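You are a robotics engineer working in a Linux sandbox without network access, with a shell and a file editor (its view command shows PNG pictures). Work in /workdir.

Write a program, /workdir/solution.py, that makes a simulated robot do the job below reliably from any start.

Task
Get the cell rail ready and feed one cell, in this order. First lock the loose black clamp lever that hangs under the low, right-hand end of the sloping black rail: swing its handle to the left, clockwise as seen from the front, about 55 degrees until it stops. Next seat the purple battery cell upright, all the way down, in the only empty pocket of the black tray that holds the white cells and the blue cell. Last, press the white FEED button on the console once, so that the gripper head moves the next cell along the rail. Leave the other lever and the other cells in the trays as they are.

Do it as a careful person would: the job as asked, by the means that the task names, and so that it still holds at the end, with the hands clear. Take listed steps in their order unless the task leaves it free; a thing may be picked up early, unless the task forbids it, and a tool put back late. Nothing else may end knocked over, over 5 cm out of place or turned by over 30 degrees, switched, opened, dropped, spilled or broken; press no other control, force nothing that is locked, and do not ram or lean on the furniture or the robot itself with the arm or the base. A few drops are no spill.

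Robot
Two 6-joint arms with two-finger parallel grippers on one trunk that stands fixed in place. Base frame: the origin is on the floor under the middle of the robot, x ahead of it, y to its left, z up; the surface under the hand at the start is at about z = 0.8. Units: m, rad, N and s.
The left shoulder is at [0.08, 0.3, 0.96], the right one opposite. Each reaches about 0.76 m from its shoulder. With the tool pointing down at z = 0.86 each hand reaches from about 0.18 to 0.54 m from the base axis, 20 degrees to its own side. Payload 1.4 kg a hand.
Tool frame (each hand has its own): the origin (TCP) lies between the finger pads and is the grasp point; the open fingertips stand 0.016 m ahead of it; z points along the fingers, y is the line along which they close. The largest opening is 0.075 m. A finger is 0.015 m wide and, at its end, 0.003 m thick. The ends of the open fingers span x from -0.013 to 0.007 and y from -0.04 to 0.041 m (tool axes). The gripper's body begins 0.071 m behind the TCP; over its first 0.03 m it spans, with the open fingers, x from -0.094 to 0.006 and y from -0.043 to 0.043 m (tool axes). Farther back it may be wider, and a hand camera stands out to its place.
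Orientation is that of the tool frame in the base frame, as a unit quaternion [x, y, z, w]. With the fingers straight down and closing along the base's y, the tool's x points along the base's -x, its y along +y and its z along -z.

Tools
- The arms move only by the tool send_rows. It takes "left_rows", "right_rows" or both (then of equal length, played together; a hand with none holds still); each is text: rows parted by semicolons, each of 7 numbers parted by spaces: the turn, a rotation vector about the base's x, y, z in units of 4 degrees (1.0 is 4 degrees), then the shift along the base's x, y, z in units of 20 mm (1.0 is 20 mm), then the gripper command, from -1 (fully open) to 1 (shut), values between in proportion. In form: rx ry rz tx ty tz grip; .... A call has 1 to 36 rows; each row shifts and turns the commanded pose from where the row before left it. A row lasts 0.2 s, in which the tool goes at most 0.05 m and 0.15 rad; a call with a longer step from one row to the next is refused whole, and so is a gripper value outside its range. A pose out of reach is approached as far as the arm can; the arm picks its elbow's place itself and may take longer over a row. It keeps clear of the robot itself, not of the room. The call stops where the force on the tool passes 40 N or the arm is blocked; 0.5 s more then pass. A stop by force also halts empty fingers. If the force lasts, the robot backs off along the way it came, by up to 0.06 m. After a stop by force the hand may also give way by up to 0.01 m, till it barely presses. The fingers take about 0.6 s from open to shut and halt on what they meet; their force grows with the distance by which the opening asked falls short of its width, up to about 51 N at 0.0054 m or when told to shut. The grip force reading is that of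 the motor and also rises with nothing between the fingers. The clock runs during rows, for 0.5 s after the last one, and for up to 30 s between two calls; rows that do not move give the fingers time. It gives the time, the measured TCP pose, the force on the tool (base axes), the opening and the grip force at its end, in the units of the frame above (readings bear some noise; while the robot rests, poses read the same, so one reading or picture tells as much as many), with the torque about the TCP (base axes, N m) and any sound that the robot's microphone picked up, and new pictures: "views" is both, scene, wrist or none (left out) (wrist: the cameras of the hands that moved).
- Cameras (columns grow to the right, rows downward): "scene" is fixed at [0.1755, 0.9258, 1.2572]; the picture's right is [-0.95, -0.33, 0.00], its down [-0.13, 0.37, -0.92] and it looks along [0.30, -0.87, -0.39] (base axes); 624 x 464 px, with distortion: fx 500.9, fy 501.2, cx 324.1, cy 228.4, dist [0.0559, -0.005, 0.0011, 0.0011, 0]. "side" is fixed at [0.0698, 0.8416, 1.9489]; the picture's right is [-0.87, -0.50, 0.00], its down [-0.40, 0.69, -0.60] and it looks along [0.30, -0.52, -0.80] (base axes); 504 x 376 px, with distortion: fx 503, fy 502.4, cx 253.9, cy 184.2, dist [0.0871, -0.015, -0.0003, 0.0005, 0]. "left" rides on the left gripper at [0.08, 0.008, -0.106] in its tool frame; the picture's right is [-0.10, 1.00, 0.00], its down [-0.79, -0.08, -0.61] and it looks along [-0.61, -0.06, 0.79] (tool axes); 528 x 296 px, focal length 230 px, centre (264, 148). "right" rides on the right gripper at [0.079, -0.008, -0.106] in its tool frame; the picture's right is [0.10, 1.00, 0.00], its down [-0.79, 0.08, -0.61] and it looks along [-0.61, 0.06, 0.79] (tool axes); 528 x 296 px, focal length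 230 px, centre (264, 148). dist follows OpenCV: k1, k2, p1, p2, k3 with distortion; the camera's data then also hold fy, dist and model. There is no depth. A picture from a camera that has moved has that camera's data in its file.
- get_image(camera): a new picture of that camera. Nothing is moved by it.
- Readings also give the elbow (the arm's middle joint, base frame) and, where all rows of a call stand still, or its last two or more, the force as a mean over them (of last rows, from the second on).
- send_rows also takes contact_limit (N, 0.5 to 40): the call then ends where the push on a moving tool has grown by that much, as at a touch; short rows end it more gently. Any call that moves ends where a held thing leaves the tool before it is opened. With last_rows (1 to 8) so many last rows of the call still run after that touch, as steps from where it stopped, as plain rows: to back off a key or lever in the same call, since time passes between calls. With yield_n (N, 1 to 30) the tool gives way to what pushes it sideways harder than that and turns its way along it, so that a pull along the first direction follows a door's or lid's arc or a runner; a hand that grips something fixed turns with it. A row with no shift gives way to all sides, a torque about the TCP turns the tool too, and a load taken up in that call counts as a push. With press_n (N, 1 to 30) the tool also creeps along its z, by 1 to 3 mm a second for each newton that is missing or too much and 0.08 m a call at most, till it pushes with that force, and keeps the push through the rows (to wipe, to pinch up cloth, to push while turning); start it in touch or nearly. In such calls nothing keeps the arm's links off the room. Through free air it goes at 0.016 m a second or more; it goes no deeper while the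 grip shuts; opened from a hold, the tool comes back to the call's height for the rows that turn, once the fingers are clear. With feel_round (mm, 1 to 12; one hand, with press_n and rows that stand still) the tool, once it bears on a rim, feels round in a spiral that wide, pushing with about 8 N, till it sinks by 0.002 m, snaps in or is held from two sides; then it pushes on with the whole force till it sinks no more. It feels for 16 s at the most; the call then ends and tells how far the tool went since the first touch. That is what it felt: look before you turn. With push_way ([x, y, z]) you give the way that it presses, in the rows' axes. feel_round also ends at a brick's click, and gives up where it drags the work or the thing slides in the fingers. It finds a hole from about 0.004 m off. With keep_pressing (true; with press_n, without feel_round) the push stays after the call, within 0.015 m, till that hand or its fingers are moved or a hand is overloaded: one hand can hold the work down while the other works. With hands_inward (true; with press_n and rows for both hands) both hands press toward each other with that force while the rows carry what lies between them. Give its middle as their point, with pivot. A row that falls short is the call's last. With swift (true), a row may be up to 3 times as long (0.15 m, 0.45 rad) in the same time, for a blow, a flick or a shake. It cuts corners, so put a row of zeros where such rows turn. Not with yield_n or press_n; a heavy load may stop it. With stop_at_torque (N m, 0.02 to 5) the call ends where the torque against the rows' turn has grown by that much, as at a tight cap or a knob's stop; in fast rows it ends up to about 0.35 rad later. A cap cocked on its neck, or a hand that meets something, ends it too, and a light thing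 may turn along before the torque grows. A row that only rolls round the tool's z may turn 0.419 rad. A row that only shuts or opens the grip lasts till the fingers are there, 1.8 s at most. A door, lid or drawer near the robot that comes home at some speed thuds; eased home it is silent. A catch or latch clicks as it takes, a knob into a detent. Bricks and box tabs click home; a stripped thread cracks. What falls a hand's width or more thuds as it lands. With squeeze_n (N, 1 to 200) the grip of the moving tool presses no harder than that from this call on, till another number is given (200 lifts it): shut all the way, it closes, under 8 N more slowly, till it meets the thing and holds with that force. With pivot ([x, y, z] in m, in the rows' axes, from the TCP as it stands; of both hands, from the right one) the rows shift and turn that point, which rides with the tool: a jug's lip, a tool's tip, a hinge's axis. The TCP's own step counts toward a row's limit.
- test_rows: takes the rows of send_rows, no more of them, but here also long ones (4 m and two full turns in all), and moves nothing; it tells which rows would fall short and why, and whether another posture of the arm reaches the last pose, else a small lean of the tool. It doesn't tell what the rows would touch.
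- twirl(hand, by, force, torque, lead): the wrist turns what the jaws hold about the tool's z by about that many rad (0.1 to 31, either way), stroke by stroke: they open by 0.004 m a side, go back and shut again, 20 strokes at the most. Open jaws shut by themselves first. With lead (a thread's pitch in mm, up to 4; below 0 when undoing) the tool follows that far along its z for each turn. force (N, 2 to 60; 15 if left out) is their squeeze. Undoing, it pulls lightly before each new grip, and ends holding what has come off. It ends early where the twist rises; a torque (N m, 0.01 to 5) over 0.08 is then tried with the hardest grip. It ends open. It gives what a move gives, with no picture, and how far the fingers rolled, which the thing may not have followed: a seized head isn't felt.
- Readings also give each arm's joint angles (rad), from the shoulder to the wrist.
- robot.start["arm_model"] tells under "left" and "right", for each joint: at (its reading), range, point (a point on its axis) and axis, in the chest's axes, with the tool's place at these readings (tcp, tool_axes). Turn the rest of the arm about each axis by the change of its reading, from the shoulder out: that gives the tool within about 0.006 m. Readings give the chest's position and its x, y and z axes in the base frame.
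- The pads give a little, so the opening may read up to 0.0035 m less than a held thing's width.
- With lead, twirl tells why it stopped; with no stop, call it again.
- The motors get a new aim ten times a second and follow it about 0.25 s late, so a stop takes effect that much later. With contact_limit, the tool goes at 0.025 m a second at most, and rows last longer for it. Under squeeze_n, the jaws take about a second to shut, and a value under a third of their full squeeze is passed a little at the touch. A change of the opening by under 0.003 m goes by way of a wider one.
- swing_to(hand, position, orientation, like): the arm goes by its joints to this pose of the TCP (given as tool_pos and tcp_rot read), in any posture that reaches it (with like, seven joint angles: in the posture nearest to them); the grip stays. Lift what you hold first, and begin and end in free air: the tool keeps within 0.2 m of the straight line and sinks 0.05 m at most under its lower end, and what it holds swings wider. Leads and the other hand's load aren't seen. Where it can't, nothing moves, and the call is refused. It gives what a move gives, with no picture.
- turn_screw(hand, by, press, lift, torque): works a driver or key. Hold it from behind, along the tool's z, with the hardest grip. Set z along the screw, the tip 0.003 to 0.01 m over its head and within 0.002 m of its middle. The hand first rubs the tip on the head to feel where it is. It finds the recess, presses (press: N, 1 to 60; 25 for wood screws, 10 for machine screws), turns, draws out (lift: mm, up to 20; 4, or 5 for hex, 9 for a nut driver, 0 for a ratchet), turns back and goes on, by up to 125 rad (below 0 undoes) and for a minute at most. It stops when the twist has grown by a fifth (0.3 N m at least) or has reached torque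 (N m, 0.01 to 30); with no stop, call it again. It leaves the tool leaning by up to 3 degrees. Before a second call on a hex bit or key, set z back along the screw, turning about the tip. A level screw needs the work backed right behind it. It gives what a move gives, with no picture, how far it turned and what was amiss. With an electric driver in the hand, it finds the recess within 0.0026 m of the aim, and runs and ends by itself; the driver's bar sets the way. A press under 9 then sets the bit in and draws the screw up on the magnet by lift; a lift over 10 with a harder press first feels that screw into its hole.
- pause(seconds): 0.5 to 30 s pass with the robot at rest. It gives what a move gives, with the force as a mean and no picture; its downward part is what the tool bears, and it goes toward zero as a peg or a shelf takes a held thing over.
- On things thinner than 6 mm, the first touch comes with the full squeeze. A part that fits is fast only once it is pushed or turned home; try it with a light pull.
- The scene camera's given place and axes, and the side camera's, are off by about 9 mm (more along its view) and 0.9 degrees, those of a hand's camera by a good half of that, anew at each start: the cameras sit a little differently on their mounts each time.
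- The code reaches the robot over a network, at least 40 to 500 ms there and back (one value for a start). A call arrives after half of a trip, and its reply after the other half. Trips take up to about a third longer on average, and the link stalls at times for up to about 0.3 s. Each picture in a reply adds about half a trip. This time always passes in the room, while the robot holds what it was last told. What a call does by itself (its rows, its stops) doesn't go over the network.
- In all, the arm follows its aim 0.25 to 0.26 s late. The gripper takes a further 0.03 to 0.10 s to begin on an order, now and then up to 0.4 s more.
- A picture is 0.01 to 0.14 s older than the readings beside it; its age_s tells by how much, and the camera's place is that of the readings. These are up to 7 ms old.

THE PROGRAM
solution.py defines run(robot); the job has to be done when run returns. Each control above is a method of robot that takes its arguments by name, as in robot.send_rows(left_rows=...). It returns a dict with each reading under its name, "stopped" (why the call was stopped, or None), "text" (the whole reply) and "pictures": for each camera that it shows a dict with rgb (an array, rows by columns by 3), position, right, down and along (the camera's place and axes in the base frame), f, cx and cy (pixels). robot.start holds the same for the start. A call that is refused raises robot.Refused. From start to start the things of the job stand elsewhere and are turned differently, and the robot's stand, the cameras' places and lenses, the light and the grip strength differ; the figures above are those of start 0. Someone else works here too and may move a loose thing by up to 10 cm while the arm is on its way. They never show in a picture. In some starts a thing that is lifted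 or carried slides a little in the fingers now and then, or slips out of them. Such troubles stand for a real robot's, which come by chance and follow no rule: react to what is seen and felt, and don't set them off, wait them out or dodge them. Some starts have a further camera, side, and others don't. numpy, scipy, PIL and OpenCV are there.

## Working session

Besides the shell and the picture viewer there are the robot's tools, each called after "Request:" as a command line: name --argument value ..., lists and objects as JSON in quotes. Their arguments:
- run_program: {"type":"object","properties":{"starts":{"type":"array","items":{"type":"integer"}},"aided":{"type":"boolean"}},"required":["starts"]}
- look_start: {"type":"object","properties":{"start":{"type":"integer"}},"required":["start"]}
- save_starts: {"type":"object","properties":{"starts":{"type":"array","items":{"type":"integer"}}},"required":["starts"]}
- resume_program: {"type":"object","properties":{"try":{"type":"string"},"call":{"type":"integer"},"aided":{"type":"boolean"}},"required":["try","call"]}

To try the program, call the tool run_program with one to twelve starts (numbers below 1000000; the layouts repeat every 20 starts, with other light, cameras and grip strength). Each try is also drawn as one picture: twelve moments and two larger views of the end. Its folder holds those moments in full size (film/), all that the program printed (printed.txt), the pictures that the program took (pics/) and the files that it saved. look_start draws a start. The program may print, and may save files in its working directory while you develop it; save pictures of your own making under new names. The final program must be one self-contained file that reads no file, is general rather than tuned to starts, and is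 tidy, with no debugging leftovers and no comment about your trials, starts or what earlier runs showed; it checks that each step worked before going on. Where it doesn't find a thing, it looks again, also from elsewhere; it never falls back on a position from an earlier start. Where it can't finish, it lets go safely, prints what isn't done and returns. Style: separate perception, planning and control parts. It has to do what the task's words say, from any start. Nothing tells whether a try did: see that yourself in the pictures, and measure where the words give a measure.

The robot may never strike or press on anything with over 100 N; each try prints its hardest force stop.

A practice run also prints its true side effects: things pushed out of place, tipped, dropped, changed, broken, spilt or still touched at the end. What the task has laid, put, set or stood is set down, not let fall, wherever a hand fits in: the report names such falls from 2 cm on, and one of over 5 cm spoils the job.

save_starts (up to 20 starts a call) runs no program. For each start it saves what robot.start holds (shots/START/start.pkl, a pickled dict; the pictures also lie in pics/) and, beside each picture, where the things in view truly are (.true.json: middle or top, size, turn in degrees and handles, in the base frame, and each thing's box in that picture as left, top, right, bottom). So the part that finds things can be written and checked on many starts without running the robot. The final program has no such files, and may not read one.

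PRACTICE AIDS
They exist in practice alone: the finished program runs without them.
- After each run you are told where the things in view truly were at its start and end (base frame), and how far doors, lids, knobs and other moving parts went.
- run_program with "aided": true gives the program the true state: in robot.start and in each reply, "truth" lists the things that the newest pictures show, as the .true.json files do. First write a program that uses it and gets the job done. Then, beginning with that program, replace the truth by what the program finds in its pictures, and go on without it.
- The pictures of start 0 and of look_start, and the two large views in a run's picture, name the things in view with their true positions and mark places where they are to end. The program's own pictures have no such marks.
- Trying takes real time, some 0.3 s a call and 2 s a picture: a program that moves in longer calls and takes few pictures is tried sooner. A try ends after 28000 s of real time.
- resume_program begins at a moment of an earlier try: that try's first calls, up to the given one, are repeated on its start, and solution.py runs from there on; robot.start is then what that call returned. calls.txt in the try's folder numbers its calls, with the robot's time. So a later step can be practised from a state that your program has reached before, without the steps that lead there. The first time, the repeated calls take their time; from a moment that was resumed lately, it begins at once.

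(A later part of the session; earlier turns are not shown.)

```bash
cd /workdir; cat > lst.py <<'E'
import pickle,json,numpy as np,glob,sys,os
for s in sorted(int(x) for x in os.listdir('shots')):
    d=pickle.load(open(f'shots/{s}/start.pkl','rb'))
    T=json.load(open(f'shots/{s}/pics/000_scene.true.json'))['things']
    print('---',s,list(d['pictures']),d['left_tool_pos'],d['right_tool_pos'],d['chest position'])
    for c in ('scene','side'):
        if c in d['pictures']:
            p=d['pictures'][c]; print('  ',c,p['position'],p['along'],p['f'],p['rgb'].shape)
    print('   hand', d['pictures']['left']['f'],d['pictures']['left']['rgb'].shape)
    for t in T:
        n=t['name']
        if 'lever' in n or 'purple' in n or 'pocket' in n or 'feed' in n or 'reset' in n or 'blue ret' in n:
            print('  ',{k:v for k,v in t.items() if k not in('box','moves')})
E
python3 lst.py; python3 -c "
import cv2,scipy,numpy,PIL;print(cv2.__version__,scipy.__version__,numpy.__version__,PIL.__version__)"; python3 -c "import matplotlib" ; python3 -c "import torch"; python3 -c "import sklearn"; python3 -c "import mujoco"; which gcc g++ cc
```

```text
--- 0 ['scene', 'right', 'left', 'side'] [0.3969, 0.2997, 0.8847] [0.3975, -0.2991, 0.8844] [0.0002, -0.0001, 0.96]
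   scene [0.1755 0.9258 1.2572] [ 0.3008 -0.8718 -0.3867] 500.9 (464, 624, 3)
   side [0.0698 0.8416 1.9489] [ 0.2999 -0.5194 -0.8002] 503.0 (376, 504, 3)
   hand 229.8 (296, 528, 3)
   {'name': 'right black clamp lever', 'centre': [0.801, 0.217, 0.982], 'handles': [[0.79, 0.2, 0.961]], 'axis': [-1.0, 0.0, 0.0], 'pivot': [0.796, 0.229, 0.997], 'now': 55.0, 'shut_open': [0.0, 55.0]}
   {'name': 'purple returned cell', 'centre': [0.336, 0.317, 0.835], 'size': [0.021, 0.021, 0.07], 'yaw': -24.0, 'tilt': 0, 'foot_top_z': [0.8, 0.87]}
   {'name': 'black infeed tray pocket eight', 'top': [0.432, 0.503, 0.803], 'size': [0.024, 0.024], 'yaw': -90.0}
   {'name': 'white feed button', 'centre': [0.517, 0.421, 0.857], 'handles': [[0.517, 0.421, 0.861]], 'axis': [0.0, 0.0, -1.0], 'now': -0.0, 'shut_open': [0.0, 0.003]}
   {'name': 'black reset button', 'centre': [0.517, 0.261, 0.857], 'handles': [[0.517, 0.261, 0.861]], 'axis': [0.0, 0.0, -1.0], 'now': -0.0, 'shut_open': [0.0, 0.003]}
   {'name': 'blue returned cell', 'centre': [0.432, 0.541, 0.838], 'size': [0.021, 0.021, 0.07], 'yaw': -70.0, 'tilt': 0, 'foot_top_z': [0.803, 0.873]}
--- 1 ['scene', 'right', 'left', 'side'] [0.3933, 0.3007, 0.8894] [0.3977, -0.3026, 0.8857] [0.0001, -0.0001, 0.9601]
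   scene [-1.179  -2.1869  1.7123] [ 0.6042  0.7541 -0.2575] 624.8 (464, 624, 3)
   side [0.1293 0.5197 1.752 ] [ 0.2123 -0.6132 -0.7609] 370.4 (376, 504, 3)
   hand 229.8 (296, 528, 3)
   {'name': 'right black clamp lever', 'centre': [0.801, -0.283, 0.982], 'handles': [[0.79, -0.3, 0.961]], 'axis': [-1.0, 0.0, 0.0], 'pivot': [0.796, -0.271, 0.997], 'now': 55.0, 'shut_open': [0.0, 55.0]}
   {'name': 'purple returned cell', 'centre': [0.287, -0.221, 0.835], 'size': [0.021, 0.021, 0.07], 'yaw': 16.0, 'tilt': 0, 'foot_top_z': [0.8, 0.87]}
   {'name': 'black infeed tray pocket eight', 'top': [0.473, 0.003, 0.803], 'size': [0.024, 0.024], 'yaw': -90.0}
   {'name': 'white feed button', 'centre': [0.517, -0.079, 0.857], 'handles': [[0.517, -0.079, 0.861]], 'axis': [0.0, 0.0, -1.0], 'now': -0.0, 'shut_open': [0.0, 0.003]}
   {'name': 'black reset button', 'centre': [0.517, -0.239, 0.857], 'handles': [[0.517, -0.239, 0.861]], 'axis': [0.0, 0.0, -1.0], 'now': -0.0, 'shut_open': [0.0, 0.003]}
--- 2 ['scene', 'right', 'left', 'side'] [0.3968, 0.2974, 0.8866] [0.3979, -0.3004, 0.8859] [-0.0, 0.0001, 0.9601]
   scene [0.7832 0.841  1.1433] [-0.246  -0.9642 -0.0995] 624.8 (464, 624, 3)
   side [0.2664 0.5713 1.6735] [ 0.1666 -0.6596 -0.7329] 362.5 (376, 504, 3)
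   hand 229.8 (296, 528, 3)
   {'name': 'right black clamp lever', 'centre': [0.801, -0.283, 0.982], 'handles': [[0.79, -0.3, 0.961]], 'axis': [-1.0, 0.0, 0.0], 'pivot': [0.796, -0.271, 0.997], 'now': 55.0, 'shut_open': [0.0, 55.0]}
   {'name': 'purple returned cell', 'centre': [0.427, -0.203, 0.835], 'size': [0.021, 0.021, 0.07], 'yaw': -129.0, 'tilt': 0, 'foot_top_z': [0.8, 0.87]}
   {'name': 'black infeed tray pocket eight', 'top': [0.592, 0.003, 0.803], 'size': [0.024, 0.024], 'yaw': -90.0}
   {'name': 'white feed button', 'centre': [0.517, -0.079, 0.857], 'handles': [[0.517, -0.079, 0.861]], 'axis': [0.0, 0.0, -1.0], 'now': -0.0, 'shut_open': [0.0, 0.003]}
   {'name': 'black reset button', 'centre': [0.517, -0.239, 0.857], 'handles': [[0.517, -0.239, 0.861]], 'axis': [0.0, 0.0, -1.0], 'now': -0.0, 'shut_open': [0.0, 0.003]}
--- 3 ['scene', 'right', 'left', 'side'] [0.3977, 0.2995, 0.8852] [0.3936, -0.3003, 0.8843] [0.0, -0.0001, 0.9601]
   scene [0.0216 1.1202 1.4834] [ 0.2396 -0.8987 -0.3674] 624.8 (464, 624, 3)
   side [0.6307 0.7333 1.5613] [-0.2099 -0.8543 -0.4755] 503.0 (376, 504, 3)
   hand 229.8 (296, 528, 3)
   {'name': 'right black clamp lever', 'centre': [0.801, -0.383, 0.982], 'handles': [[0.79, -0.4, 0.961]], 'axis': [-1.0, 0.0, 0.0], 'pivot': [0.796, -0.371, 0.997], 'now': 55.0, 'shut_open': [0.0, 55.0]}
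   {'name': 'purple returned cell', 'centre': [0.294, -0.104, 0.835], 'size': [0.021, 0.021, 0.07], 'yaw': -63.0, 'tilt': 0, 'foot_top_z': [0.8, 0.87]}
   {'name': 'black infeed tray pocket eight', 'top': [0.499, -0.097, 0.803], 'size': [0.024, 0.024], 'yaw': -90.0}
   {'name': 'white feed button', 'centre': [0.517, -0.179, 0.857], 'handles': [[0.517, -0.179, 0.861]], 'axis': [0.0, 0.0, -1.0], 'now': -0.0, 'shut_open': [0.0, 0.003]}
   {'name': 'black reset button', 'centre': [0.517, -0.339, 0.857], 'handles': [[0.517, -0.339, 0.861]], 'axis': [0.0, 0.0, -1.0], 'now': -0.0, 'shut_open': [0.0, 0.003]}
--- 4 ['scene', 'right', 'left', 'side'] [0.3975, 0.2994, 0.8865] [0.3988, -0.3, 0.8856] [0.0001, 0.0, 0.96]
   scene [0.7234 1.1795 1.4827] [-0.1461 -0.9363 -0.3194] 624.8 (464, 624, 3)
   side [ 0.8934 -0.546   1.6382] [-0.4639  0.4719 -0.7498] 387.6 (376, 504, 3)
   hand 229.8 (296, 528, 3)
   {'name': 'right black clamp lever', 'centre': [0.801, -0.283, 0.982], 'handles': [[0.79, -0.3, 0.961]], 'axis': [-1.0, 0.0, 0.0], 'pivot': [0.796, -0.271, 0.997], 'now': 55.0, 'shut_open': [0.0, 55.0]}
   {'name': 'purple returned cell', 'centre': [0.27, -0.057, 0.835], 'size': [0.021, 0.021, 0.07], 'yaw': 29.0, 'tilt': 0, 'foot_top_z': [0.8, 0.87]}
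   {'name': 'black infeed tray pocket eight', 'top': [0.484, 0.003, 0.803], 'size': [0.024, 0.024], 'yaw': -90.0}
   {'name': 'white feed button', 'centre': [0.517, -0.079, 0.857], 'handles': [[0.517, -0.079, 0.861]], 'axis': [0.0, 0.0, -1.0], 'now': -0.0, 'shut_open': [0.0, 0.003]}
   {'name': 'black reset button', 'centre': [0.517, -0.239, 0.857], 'handles': [[0.517, -0.239, 0.861]], 'axis': [0.0, 0.0, -1.0], 'now': -0.0, 'shut_open': [0.0, 0.003]}
--- 5 ['scene', 'right', 'left', 'side'] [0.3982, 0.2999, 0.8855] [0.3985, -0.2979, 0.8844] [-0.0002, -0.0, 0.9599]
   scene [ 0.2908 -0.0473  1.9477] [ 0.2226 -0.0293 -0.9745] 420.0 (464, 624, 3)
   side [0.3879 0.5995 1.7027] [ 0.0533 -0.7764 -0.628 ] 503.0 (376, 504, 3)
   hand 229.8 (296, 528, 3)
   {'name': 'right black clamp lever', 'centre': [0.801, -0.383, 0.982], 'handles': [[0.79, -0.4, 0.961]], 'axis': [-1.0, 0.0, 0.0], 'pivot': [0.796, -0.371, 0.997], 'now': 55.0, 'shut_open': [0.0, 55.0]}
   {'name': 'purple returned cell', 'centre': [0.373, -0.306, 0.835], 'size': [0.021, 0.021, 0.07], 'yaw': 26.0, 'tilt': 0, 'foot_top_z': [0.8, 0.87]}
   {'name': 'black infeed tray pocket eight', 'top': [0.62, -0.097, 0.803], 'size': [0.024, 0.024], 'yaw': -90.0}
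   {'name': 'white feed button', 'centre': [0.517, -0.179, 0.857], 'handles': [[0.517, -0.179, 0.861]], 'axis': [0.0, 0.0, -1.0], 'now': -0.0, 'shut_open': [0.0, 0.003]}
   {'name': 'black reset button', 'centre': [0.517, -0.339, 0.857], 'handles': [[0.517, -0.339, 0.861]], 'axis': [0.0, 0.0, -1.0], 'now': -0.0, 'shut_open': [0.0, 0.003]}
--- 6 ['scene', 'right', 'left', 'side'] [0.3995, 0.3031, 0.8855] [0.3972, -0.3024, 0.8846] [-0.0, 0.0001, 0.9601]
   scene [-0.015   1.5691  1.4382] [ 0.21   -0.9456 -0.2483] 624.8 (464, 624, 3)
   side [0.4714 0.6043 1.7451] [-0.0693 -0.7497 -0.6581] 503.0 (376, 504, 3)
   hand 229.8 (296, 528, 3)
   {'name': 'right black clamp lever', 'centre': [0.801, -0.383, 0.982], 'handles': [[0.79, -0.4, 0.961]], 'axis': [-1.0, 0.0, 0.0], 'pivot': [0.796, -0.371, 0.997], 'now': 55.0, 'shut_open': [0.0, 55.0]}
   {'name': 'purple returned cell', 'centre': [0.283, -0.15, 0.835], 'size': [0.021, 0.021, 0.07], 'yaw': 0.0, 'tilt': 0, 'foot_top_z': [0.8, 0.87]}
   {'name': 'black infeed tray pocket eight', 'top': [0.413, -0.097, 0.803], 'size': [0.024, 0.024], 'yaw': -90.0}
   {'name': 'white feed button', 'centre': [0.517, -0.179, 0.857], 'handles': [[0.517, -0.179, 0.861]], 'axis': [0.0, 0.0, -1.0], 'now': -0.0, 'shut_open': [0.0, 0.003]}
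   {'name': 'black reset button', 'centre': [0.517, -0.339, 0.857], 'handles': [[0.517, -0.339, 0.861]], 'axis': [0.0, 0.0, -1.0], 'now': -0.0, 'shut_open': [0.0, 0.003]}
--- 7 ['scene', 'right', 'left', 'side'] [0.3975, 0.2998, 0.8846] [0.398, -0.2971, 0.8841] [0.0001, 0.0, 0.9601]
   scene [0.7974 0.775  1.3622] [-0.2971 -0.9056 -0.3025] 624.8 (464, 624, 3)
   side [0.3424 0.9163 1.888 ] [ 0.0622 -0.8134 -0.5784] 503.0 (376, 504, 3)
   hand 229.8 (296, 528, 3)
   {'name': 'right black clamp lever', 'centre': [0.801, -0.383, 0.982], 'handles': [[0.79, -0.4, 0.961]], 'axis': [-1.0, 0.0, 0.0], 'pivot': [0.796, -0.371, 0.997], 'now': 55.0, 'shut_open': [0.0, 55.0]}
   {'name': 'purple returned cell', 'centre': [0.349, -0.24, 0.835], 'size': [0.021, 0.021, 0.07], 'yaw': 43.0, 'tilt': 0, 'foot_top_z': [0.8, 0.87]}
   {'name': 'black infeed tray pocket eight', 'top': [0.595, -0.097, 0.803], 'size': [0.024, 0.024], 'yaw': -90.0}
   {'name': 'white feed button', 'centre': [0.517, -0.179, 0.857], 'handles': [[0.517, -0.179, 0.861]], 'axis': [0.0, 0.0, -1.0], 'now': -0.0, 'shut_open': [0.0, 0.003]}
   {'name': 'black reset button', 'centre': [0.517, -0.339, 0.857], 'handles': [[0.517, -0.339, 0.861]], 'axis': [0.0, 0.0, -1.0], 'now': -0.0, 'shut_open': [0.0, 0.003]}
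--- 8 ['scene', 'right', 'left', 'side'] [0.3991, 0.3, 0.8853] [0.3985, -0.2987, 0.8843] [-0.0001, -0.0001, 0.9602]
   scene [0.0534 0.8215 1.1744] [ 0.2843 -0.9315 -0.2269] 624.8 (464, 624, 3)
   side [0.3306 0.552  1.7658] [ 0.0615 -0.6229 -0.7799] 356.1 (376, 504, 3)
   hand 229.8 (296, 528, 3)
   {'name': 'right black clamp lever', 'centre': [0.801, -0.383, 0.982], 'handles': [[0.79, -0.4, 0.961]], 'axis': [-1.0, 0.0, 0.0], 'pivot': [0.796, -0.371, 0.997], 'now': 55.0, 'shut_open': [0.0, 55.0]}
   {'name': 'purple returned cell', 'centre': [0.315, -0.229, 0.835], 'size': [0.021, 0.021, 0.07], 'yaw': -104.0, 'tilt': 0, 'foot_top_z': [0.8, 0.87]}
   {'name': 'black infeed tray pocket eight', 'top': [0.512, -0.097, 0.803], 'size': [0.024, 0.024], 'yaw': -90.0}
   {'name': 'white feed button', 'centre': [0.517, -0.179, 0.857], 'handles': [[0.517, -0.179, 0.861]], 'axis': [0.0, 0.0, -1.0], 'now': -0.0, 'shut_open': [0.0, 0.003]}
   {'name': 'black reset button', 'centre': [0.517, -0.339, 0.857], 'handles': [[0.517, -0.339, 0.861]], 'axis': [0.0, 0.0, -1.0], 'now': -0.0, 'shut_open': [0.0, 0.003]}
--- 9 ['scene', 'right', 'left', 'side'] [0.3982, 0.3001, 0.8848] [0.3965, -0.2983, 0.884] [0.0001, -0.0002, 0.9601]
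   scene [ 0.4478 -0.3902  1.953 ] [ 0.0451  0.2687 -0.9622] 512.5 (464, 624, 3)
   side [0.7224 0.5937 1.6861] [-0.2269 -0.767  -0.6002] 503.0 (376, 504, 3)
   hand 229.8 (296, 528, 3)
   {'name': 'right black clamp lever', 'centre': [0.801, -0.433, 0.982], 'handles': [[0.79, -0.45, 0.961]], 'axis': [-1.0, 0.0, 0.0], 'pivot': [0.796, -0.421, 0.997], 'now': 55.0, 'shut_open': [0.0, 55.0]}
   {'name': 'purple returned cell', 'centre': [0.291, -0.367, 0.835], 'size': [0.021, 0.021, 0.07], 'yaw': 63.0, 'tilt': 0, 'foot_top_z': [0.8, 0.87]}
   {'name': 'black infeed tray pocket eight', 'top': [0.428, -0.147, 0.803], 'size': [0.024, 0.024], 'yaw': -90.0}
   {'name': 'white feed button', 'centre': [0.517, -0.229, 0.857], 'handles': [[0.517, -0.229, 0.861]], 'axis': [0.0, 0.0, -1.0], 'now': -0.0, 'shut_open': [0.0, 0.003]}
   {'name': 'black reset button', 'centre': [0.517, -0.389, 0.857], 'handles': [[0.517, -0.389, 0.861]], 'axis': [0.0, 0.0, -1.0], 'now': -0.0, 'shut_open': [0.0, 0.003]}
   {'name': 'blue returned cell', 'centre': [0.428, -0.109, 0.838], 'size': [0.021, 0.021, 0.07], 'yaw': -70.0, 'tilt': 0, 'foot_top_z': [0.803, 0.873]}
--- 10 ['scene', 'right', 'left', 'side'] [0.3982, 0.2999, 0.8848] [0.3969, -0.2995, 0.8854] [-0.0001, 0.0001, 0.9601]
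   scene [0.1719 0.9281 1.2723] [ 0.2672 -0.8751 -0.4036] 506.8 (464, 624, 3)
   side [-0.2753  0.7821  1.7932] [ 0.5806 -0.4956 -0.646 ] 503.0 (376, 504, 3)
   hand 229.8 (296, 528, 3)
   {'name': 'right black clamp lever', 'centre': [0.801, 0.217, 0.982], 'handles': [[0.79, 0.2, 0.961]], 'axis': [-1.0, 0.0, 0.0], 'pivot': [0.796, 0.229, 0.997], 'now': 55.0, 'shut_open': [0.0, 55.0]}
   {'name': 'purple returned cell', 'centre': [0.274, 0.31, 0.835], 'size': [0.021, 0.021, 0.07], 'yaw': -148.0, 'tilt': 0, 'foot_top_z': [0.8, 0.87]}
   {'name': 'black infeed tray pocket eight', 'top': [0.441, 0.503, 0.803], 'size': [0.024, 0.024], 'yaw': -90.0}
   {'name': 'white feed button', 'centre': [0.517, 0.421, 0.857], 'handles': [[0.517, 0.421, 0.861]], 'axis': [0.0, 0.0, -1.0], 'now': -0.0, 'shut_open': [0.0, 0.003]}
   {'name': 'black reset button', 'centre': [0.517, 0.261, 0.857], 'handles': [[0.517, 0.261, 0.861]], 'axis': [0.0, 0.0, -1.0], 'now': -0.0, 'shut_open': [0.0, 0.003]}
   {'name': 'blue returned cell', 'centre': [0.441, 0.541, 0.838], 'size': [0.021, 0.021, 0.07], 'yaw': -70.0, 'tilt': 0, 'foot_top_z': [0.803, 0.873]}
--- 11 ['scene', 'right', 'left', 'side'] [0.397, 0.3003, 0.8864] [0.3973, -0.3001, 0.8856] [0.0001, -0.0, 0.9599]
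   scene [0.7183 0.8718 1.2306] [-0.2766 -0.9434 -0.1828] 624.8 (464, 624, 3)
   side [0.1202 0.4966 1.7541] [ 0.2432 -0.5943 -0.7666] 370.2 (376, 504, 3)
   hand 229.8 (296, 528, 3)
   {'name': 'right black clamp lever', 'centre': [0.801, -0.283, 0.982], 'handles': [[0.79, -0.3, 0.961]], 'axis': [-1.0, 0.0, 0.0], 'pivot': [0.796, -0.271, 0.997], 'now': 55.0, 'shut_open': [0.0, 55.0]}
   {'name': 'purple returned cell', 'centre': [0.308, -0.067, 0.835], 'size': [0.021, 0.021, 0.07], 'yaw': -111.0, 'tilt': 0, 'foot_top_z': [0.8, 0.87]}
   {'name': 'black infeed tray pocket eight', 'top': [0.49, 0.003, 0.803], 'size': [0.024, 0.024], 'yaw': -90.0}
   {'name': 'white feed button', 'centre': [0.517, -0.079, 0.857], 'handles': [[0.517, -0.079, 0.861]], 'axis': [0.0, 0.0, -1.0], 'now': -0.0, 'shut_open': [0.0, 0.003]}
   {'name': 'black reset button', 'centre': [0.517, -0.239, 0.857], 'handles': [[0.517, -0.239, 0.861]], 'axis': [0.0, 0.0, -1.0], 'now': -0.0, 'shut_open': [0.0, 0.003]}
--- 12 ['scene', 'right', 'left', 'side'] [0.3968, 0.2997, 0.8853] [0.3982, -0.2989, 0.8844] [-0.0, -0.0001, 0.9599]
   scene [-1.0703 -1.6987  1.3437] [ 0.7037  0.6936 -0.1541] 624.8 (464, 624, 3)
   side [0.3774 0.6105 1.7522] [ 0.0075 -0.7557 -0.6549] 503.0 (376, 504, 3)
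   hand 229.8 (296, 528, 3)
   {'name': 'right black clamp lever', 'centre': [0.801, -0.383, 0.982], 'handles': [[0.79, -0.4, 0.961]], 'axis': [-1.0, 0.0, 0.0], 'pivot': [0.796, -0.371, 0.997], 'now': 55.0, 'shut_open': [0.0, 55.0]}
   {'name': 'purple returned cell', 'centre': [0.275, -0.277, 0.811], 'size': [0.021, 0.021, 0.07], 'yaw': -65.0, 'tilt': 90, 'foot_top_z': [0.796, 0.825]}
   {'name': 'black infeed tray pocket eight', 'top': [0.411, -0.097, 0.803], 'size': [0.024, 0.024], 'yaw': -90.0}
   {'name': 'white feed button', 'centre': [0.517, -0.179, 0.857], 'handles': [[0.517, -0.179, 0.861]], 'axis': [0.0, 0.0, -1.0], 'now': -0.0, 'shut_open': [0.0, 0.003]}
   {'name': 'black reset button', 'centre': [0.517, -0.339, 0.857], 'handles': [[0.517, -0.339, 0.861]], 'axis': [0.0, 0.0, -1.0], 'now': -0.0, 'shut_open': [0.0, 0.003]}
--- 13 ['scene', 'right', 'left', 'side'] [0.3966, 0.301, 0.8865] [0.3974, -0.3005, 0.8856] [0.0001, 0.0001, 0.96]
   scene [0.7713 0.848  1.1633] [-0.2458 -0.9609 -0.1271] 624.8 (464, 624, 3)
   side [0.2444 0.6029 1.6488] [ 0.1832 -0.6854 -0.7048] 369.7 (376, 504, 3)
   hand 229.8 (296, 528, 3)
   {'name': 'right black clamp lever', 'centre': [0.801, -0.283, 0.982], 'handles': [[0.79, -0.3, 0.961]], 'axis': [-1.0, 0.0, 0.0], 'pivot': [0.796, -0.271, 0.997], 'now': 55.0, 'shut_open': [0.0, 55.0]}
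   {'name': 'purple returned cell', 'centre': [0.417, -0.066, 0.835], 'size': [0.021, 0.021, 0.07], 'yaw': -25.0, 'tilt': 0, 'foot_top_z': [0.8, 0.87]}
   {'name': 'black infeed tray pocket eight', 'top': [0.629, 0.003, 0.803], 'size': [0.024, 0.024], 'yaw': -90.0}
   {'name': 'white feed button', 'centre': [0.517, -0.079, 0.857], 'handles': [[0.517, -0.079, 0.861]], 'axis': [0.0, 0.0, -1.0], 'now': -0.0, 'shut_open': [0.0, 0.003]}
   {'name': 'black reset button', 'centre': [0.517, -0.239, 0.857], 'handles': [[0.517, -0.239, 0.861]], 'axis': [0.0, 0.0, -1.0], 'now': -0.0, 'shut_open': [0.0, 0.003]}
--- 14 ['scene', 'right', 'left', 'side'] [0.3975, 0.3021, 0.8873] [0.3987, -0.3006, 0.8859] [0.0, 0.0002, 0.96]
   scene [0.2694 0.157  1.8843] [ 0.1941 -0.3122 -0.93  ] 391.7 (464, 624, 3)
   side [ 0.7918 -0.5143  1.6981] [-0.3292  0.4447 -0.833 ] 405.6 (376, 504, 3)
   hand 229.8 (296, 528, 3)
   {'name': 'right black clamp lever', 'centre': [0.801, -0.283, 0.982], 'handles': [[0.79, -0.3, 0.961]], 'axis': [-1.0, 0.0, 0.0], 'pivot': [0.796, -0.271, 0.997], 'now': 55.0, 'shut_open': [0.0, 55.0]}
   {'name': 'purple returned cell', 'centre': [0.413, -0.127, 0.835], 'size': [0.021, 0.021, 0.07], 'yaw': 23.0, 'tilt': 0, 'foot_top_z': [0.8, 0.87]}
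   {'name': 'black infeed tray pocket eight', 'top': [0.593, 0.003, 0.803], 'size': [0.024, 0.024], 'yaw': -90.0}
   {'name': 'white feed button', 'centre': [0.517, -0.079, 0.857], 'handles': [[0.517, -0.079, 0.861]], 'axis': [0.0, 0.0, -1.0], 'now': -0.0, 'shut_open': [0.0, 0.003]}
   {'name': 'black reset button', 'centre': [0.517, -0.239, 0.857], 'handles': [[0.517, -0.239, 0.861]], 'axis': [0.0, 0.0, -1.0], 'now': -0.0, 'shut_open': [0.0, 0.003]}
--- 15 ['scene', 'right', 'left', 'side'] [0.3978, 0.2996, 0.8856] [0.3978, -0.2996, 0.8847] [0.0001, 0.0001, 0.9599]
   scene [0.4653 0.0691 1.9378] [ 0.0308 -0.3302 -0.9434] 624.8 (464, 624, 3)
   side [0.4269 0.6918 1.5708] [ 0.0469 -0.8725 -0.4863] 503.0 (376, 504, 3)
   hand 229.8 (296, 528, 3)
   {'name': 'right black clamp lever', 'centre': [0.801, -0.383, 0.982], 'handles': [[0.79, -0.4, 0.961]], 'axis': [-1.0, 0.0, 0.0], 'pivot': [0.796, -0.371, 0.997], 'now': 55.0, 'shut_open': [0.0, 55.0]}
   {'name': 'purple returned cell', 'centre': [0.437, -0.303, 0.835], 'size': [0.021, 0.021, 0.07], 'yaw': -134.0, 'tilt': 0, 'foot_top_z': [0.8, 0.87]}
   {'name': 'black infeed tray pocket eight', 'top': [0.638, -0.097, 0.803], 'size': [0.024, 0.024], 'yaw': -90.0}
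   {'name': 'white feed button', 'centre': [0.517, -0.179, 0.857], 'handles': [[0.517, -0.179, 0.861]], 'axis': [0.0, 0.0, -1.0], 'now': -0.0, 'shut_open': [0.0, 0.003]}
   {'name': 'black reset button', 'centre': [0.517, -0.339, 0.857], 'handles': [[0.517, -0.339, 0.861]], 'axis': [0.0, 0.0, -1.0], 'now': -0.0, 'shut_open': [0.0, 0.003]}
--- 16 ['scene', 'right', 'left', 'side'] [0.3968, 0.2996, 0.8869] [0.3938, -0.3003, 0.8844] [0.0, 0.0002, 0.9599]
   scene [0.8035 0.7793 1.3455] [-0.3205 -0.9023 -0.2882] 624.8 (464, 624, 3)
   side [0.1746 0.6921 2.0527] [ 0.1649 -0.5934 -0.7878] 471.3 (376, 504, 3)
   hand 229.8 (296, 528, 3)
   {'name': 'right black clamp lever', 'centre': [0.801, -0.383, 0.982], 'handles': [[0.79, -0.4, 0.961]], 'axis': [-1.0, 0.0, 0.0], 'pivot': [0.796, -0.371, 0.997], 'now': 55.0, 'shut_open': [0.0, 55.0]}
   {'name': 'purple returned cell', 'centre': [0.353, -0.154, 0.835], 'size': [0.021, 0.021, 0.07], 'yaw': -172.0, 'tilt': 0, 'foot_top_z': [0.8, 0.87]}
   {'name': 'black infeed tray pocket eight', 'top': [0.618, -0.097, 0.803], 'size': [0.024, 0.024], 'yaw': -90.0}
   {'name': 'white feed button', 'centre': [0.517, -0.179, 0.857], 'handles': [[0.517, -0.179, 0.861]], 'axis': [0.0, 0.0, -1.0], 'now': -0.0, 'shut_open': [0.0, 0.003]}
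   {'name': 'black reset button', 'centre': [0.517, -0.339, 0.857], 'handles': [[0.517, -0.339, 0.861]], 'axis': [0.0, 0.0, -1.0], 'now': -0.0, 'shut_open': [0.0, 0.003]}
--- 17 ['scene', 'right', 'left', 'side'] [0.3979, 0.2996, 0.8864] [0.398, -0.3004, 0.8857] [0.0, 0.0, 0.9599]
   scene [-0.5168 -1.4092  1.3517] [ 0.5786  0.7875 -0.2123] 624.8 (464, 624, 3)
   side [0.7148 0.8799 1.9416] [-0.1935 -0.7178 -0.6688] 503.0 (376, 504, 3)
   hand 229.8 (296, 528, 3)
   {'name': 'right black clamp lever', 'centre': [0.801, -0.283, 0.982], 'handles': [[0.79, -0.3, 0.961]], 'axis': [-1.0, 0.0, 0.0], 'pivot': [0.796, -0.271, 0.997], 'now': 55.0, 'shut_open': [0.0, 55.0]}
   {'name': 'purple returned cell', 'centre': [0.242, -0.237, 0.835], 'size': [0.021, 0.021, 0.07], 'yaw': 99.0, 'tilt': 0, 'foot_top_z': [0.8, 0.87]}
   {'name': 'black infeed tray pocket eight', 'top': [0.457, 0.003, 0.803], 'size': [0.024, 0.024], 'yaw': -90.0}
   {'name': 'white feed button', 'centre': [0.517, -0.079, 0.857], 'handles': [[0.517, -0.079, 0.861]], 'axis': [0.0, 0.0, -1.0], 'now': -0.0, 'shut_open': [0.0, 0.003]}
   {'name': 'black reset button', 'centre': [0.517, -0.239, 0.857], 'handles': [[0.517, -0.239, 0.861]], 'axis': [0.0, 0.0, -1.0], 'now': -0.0, 'shut_open': [0.0, 0.003]}
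--- 18 ['scene', 'right', 'left', 'side'] [0.3978, 0.2976, 0.8857] [0.3976, -0.299, 0.8843] [-0.0001, -0.0, 0.9599]
   scene [-0.1997  0.6818  1.1655] [ 0.8042 -0.5685 -0.1733] 597.2 (464, 624, 3)
   side [0.1973 0.5996 1.7228] [ 0.3432 -0.4661 -0.8155] 474.9 (376, 504, 3)
   hand 229.8 (296, 528, 3)
   {'name': 'right black clamp lever', 'centre': [0.801, 0.217, 0.982], 'handles': [[0.79, 0.2, 0.961]], 'axis': [-1.0, 0.0, 0.0], 'pivot': [0.796, 0.229, 0.997], 'now': 55.0, 'shut_open': [0.0, 55.0]}
   {'name': 'purple returned cell', 'centre': [0.394, 0.281, 0.835], 'size': [0.021, 0.021, 0.07], 'yaw': 92.0, 'tilt': 0, 'foot_top_z': [0.8, 0.87]}
   {'name': 'black infeed tray pocket eight', 'top': [0.6, 0.503, 0.803], 'size': [0.024, 0.024], 'yaw': -90.0}
   {'name': 'white feed button', 'centre': [0.517, 0.421, 0.857], 'handles': [[0.517, 0.421, 0.861]], 'axis': [0.0, 0.0, -1.0], 'now': -0.0, 'shut_open': [0.0, 0.003]}
   {'name': 'black reset button', 'centre': [0.517, 0.261, 0.857], 'handles': [[0.517, 0.261, 0.861]], 'axis': [0.0, 0.0, -1.0], 'now': -0.0, 'shut_open': [0.0, 0.003]}
--- 19 ['scene', 'right', 'left', 'side'] [0.3977, 0.3019, 0.8869] [0.3965, -0.3009, 0.8858] [0.0001, -0.0001, 0.9601]
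   scene [0.4654 0.9112 1.2782] [ 0.0083 -0.9747 -0.2232] 624.8 (464, 624, 3)
   side [-0.0322 -0.4002  1.7441] [ 0.5297  0.3029 -0.7922] 469.1 (376, 504, 3)
   hand 229.8 (296, 528, 3)
   {'name': 'right black clamp lever', 'centre': [0.801, -0.283, 0.982], 'handles': [[0.79, -0.3, 0.961]], 'axis': [-1.0, 0.0, 0.0], 'pivot': [0.796, -0.271, 0.997], 'now': 55.0, 'shut_open': [0.0, 55.0]}
   {'name': 'purple returned cell', 'centre': [0.292, -0.149, 0.835], 'size': [0.021, 0.021, 0.07], 'yaw': -116.0, 'tilt': 0, 'foot_top_z': [0.8, 0.87]}
   {'name': 'black infeed tray pocket eight', 'top': [0.483, 0.003, 0.803], 'size': [0.024, 0.024], 'yaw': -90.0}
   {'name': 'white feed button', 'centre': [0.517, -0.079, 0.857], 'handles': [[0.517, -0.079, 0.861]], 'axis': [0.0, 0.0, -1.0], 'now': -0.0, 'shut_open': [0.0, 0.003]}
   {'name': 'black reset button', 'centre': [0.517, -0.239, 0.857], 'handles': [[0.517, -0.239, 0.861]], 'axis': [0.0, 0.0, -1.0], 'now': -0.0, 'shut_open': [0.0, 0.003]}
4.12.0 1.16.1 2.3.5 12.3.0Traceback (most recent call last):
  File "<string>", line 1, in <module>
    import matplotlib
ModuleNotFoundError: No module named 'matplotlib'
Traceback (most recent call last):
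  File "<string>", line 1, in <module>
    import torch
ModuleNotFoundError: No module named 'torch'
Traceback (most recent call last):
  File "<string>", line 1, in <module>
    import sklearn
ModuleNotFoundError: No module named 'sklearn'
which: no gcc in (/usr/local/sbin:/usr/local/bin:/usr/sbin:/usr/bin:/sbin:/bin)
which: no g++ in (/usr/local/sbin:/usr/local/bin:/usr/sbin:/usr/bin:/sbin:/bin)
which: no cc in (/usr/local/sbin:/usr/local/bin:/usr/sbin:/usr/bin:/sbin:/bin)
```

```bash
cd /workdir; mkdir -p v; cat > mont.py <<'E'
import sys,cv2,numpy as np
def montage(ims,cols,labels=None,scale=1.0):
    h=max(i.shape[0] for i in ims); w=max(i.shape[1] for i in ims)
    h=int(h*scale);w=int(w*scale)
    rows=(len(ims)+cols-1)//cols
    M=np.zeros((rows*h,cols*w,3),np.uint8)
    for k,i in enumerate(ims):
        if i.ndim==2: i=cv2.cvtColor(i,cv2.COLOR_GRAY2BGR)
        if scale!=1: i=cv2.resize(i,(int(i.shape[1]*scale),int(i.shape[0]*scale)),interpolation=cv2.INTER_AREA if scale<1 else cv2.INTER_CUBIC)
        i=i.copy()
        if labels: cv2.putText(i,str(labels[k]),(4,16),0,0.5,(0,255,255),1,cv2.LINE_AA)
        r,c=divmod(k,cols); M[r*h:r*h+i.shape[0],c*w:c*w+i.shape[1]]=i
    return M
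if __name__=='__main__':
    out,cols,scale=sys.argv[1],int(sys.argv[2]),float(sys.argv[3])
    fs=sys.argv[4:]
    cv2.imwrite(out,montage([cv2.imread(f) for f in fs],cols,[f.replace('/pics','').replace('.png','')[-28:] for f in fs],scale))
E
python3 mont.py v/a.png 3 1 shots/{0,1,2,3,4,5,6,7,8}/pics/000_scene.png
python3 mont.py v/b.png 3 1 shots/{9,10,11,12,13,14,15,16,17,18,19}/pics/000_scene.png
python3 mont.py v/c.png 4 1 shots/{0,1,2,3,4,5,6,7,8,9,10,11}/pics/000_side.png

```

```text
(no output)
```

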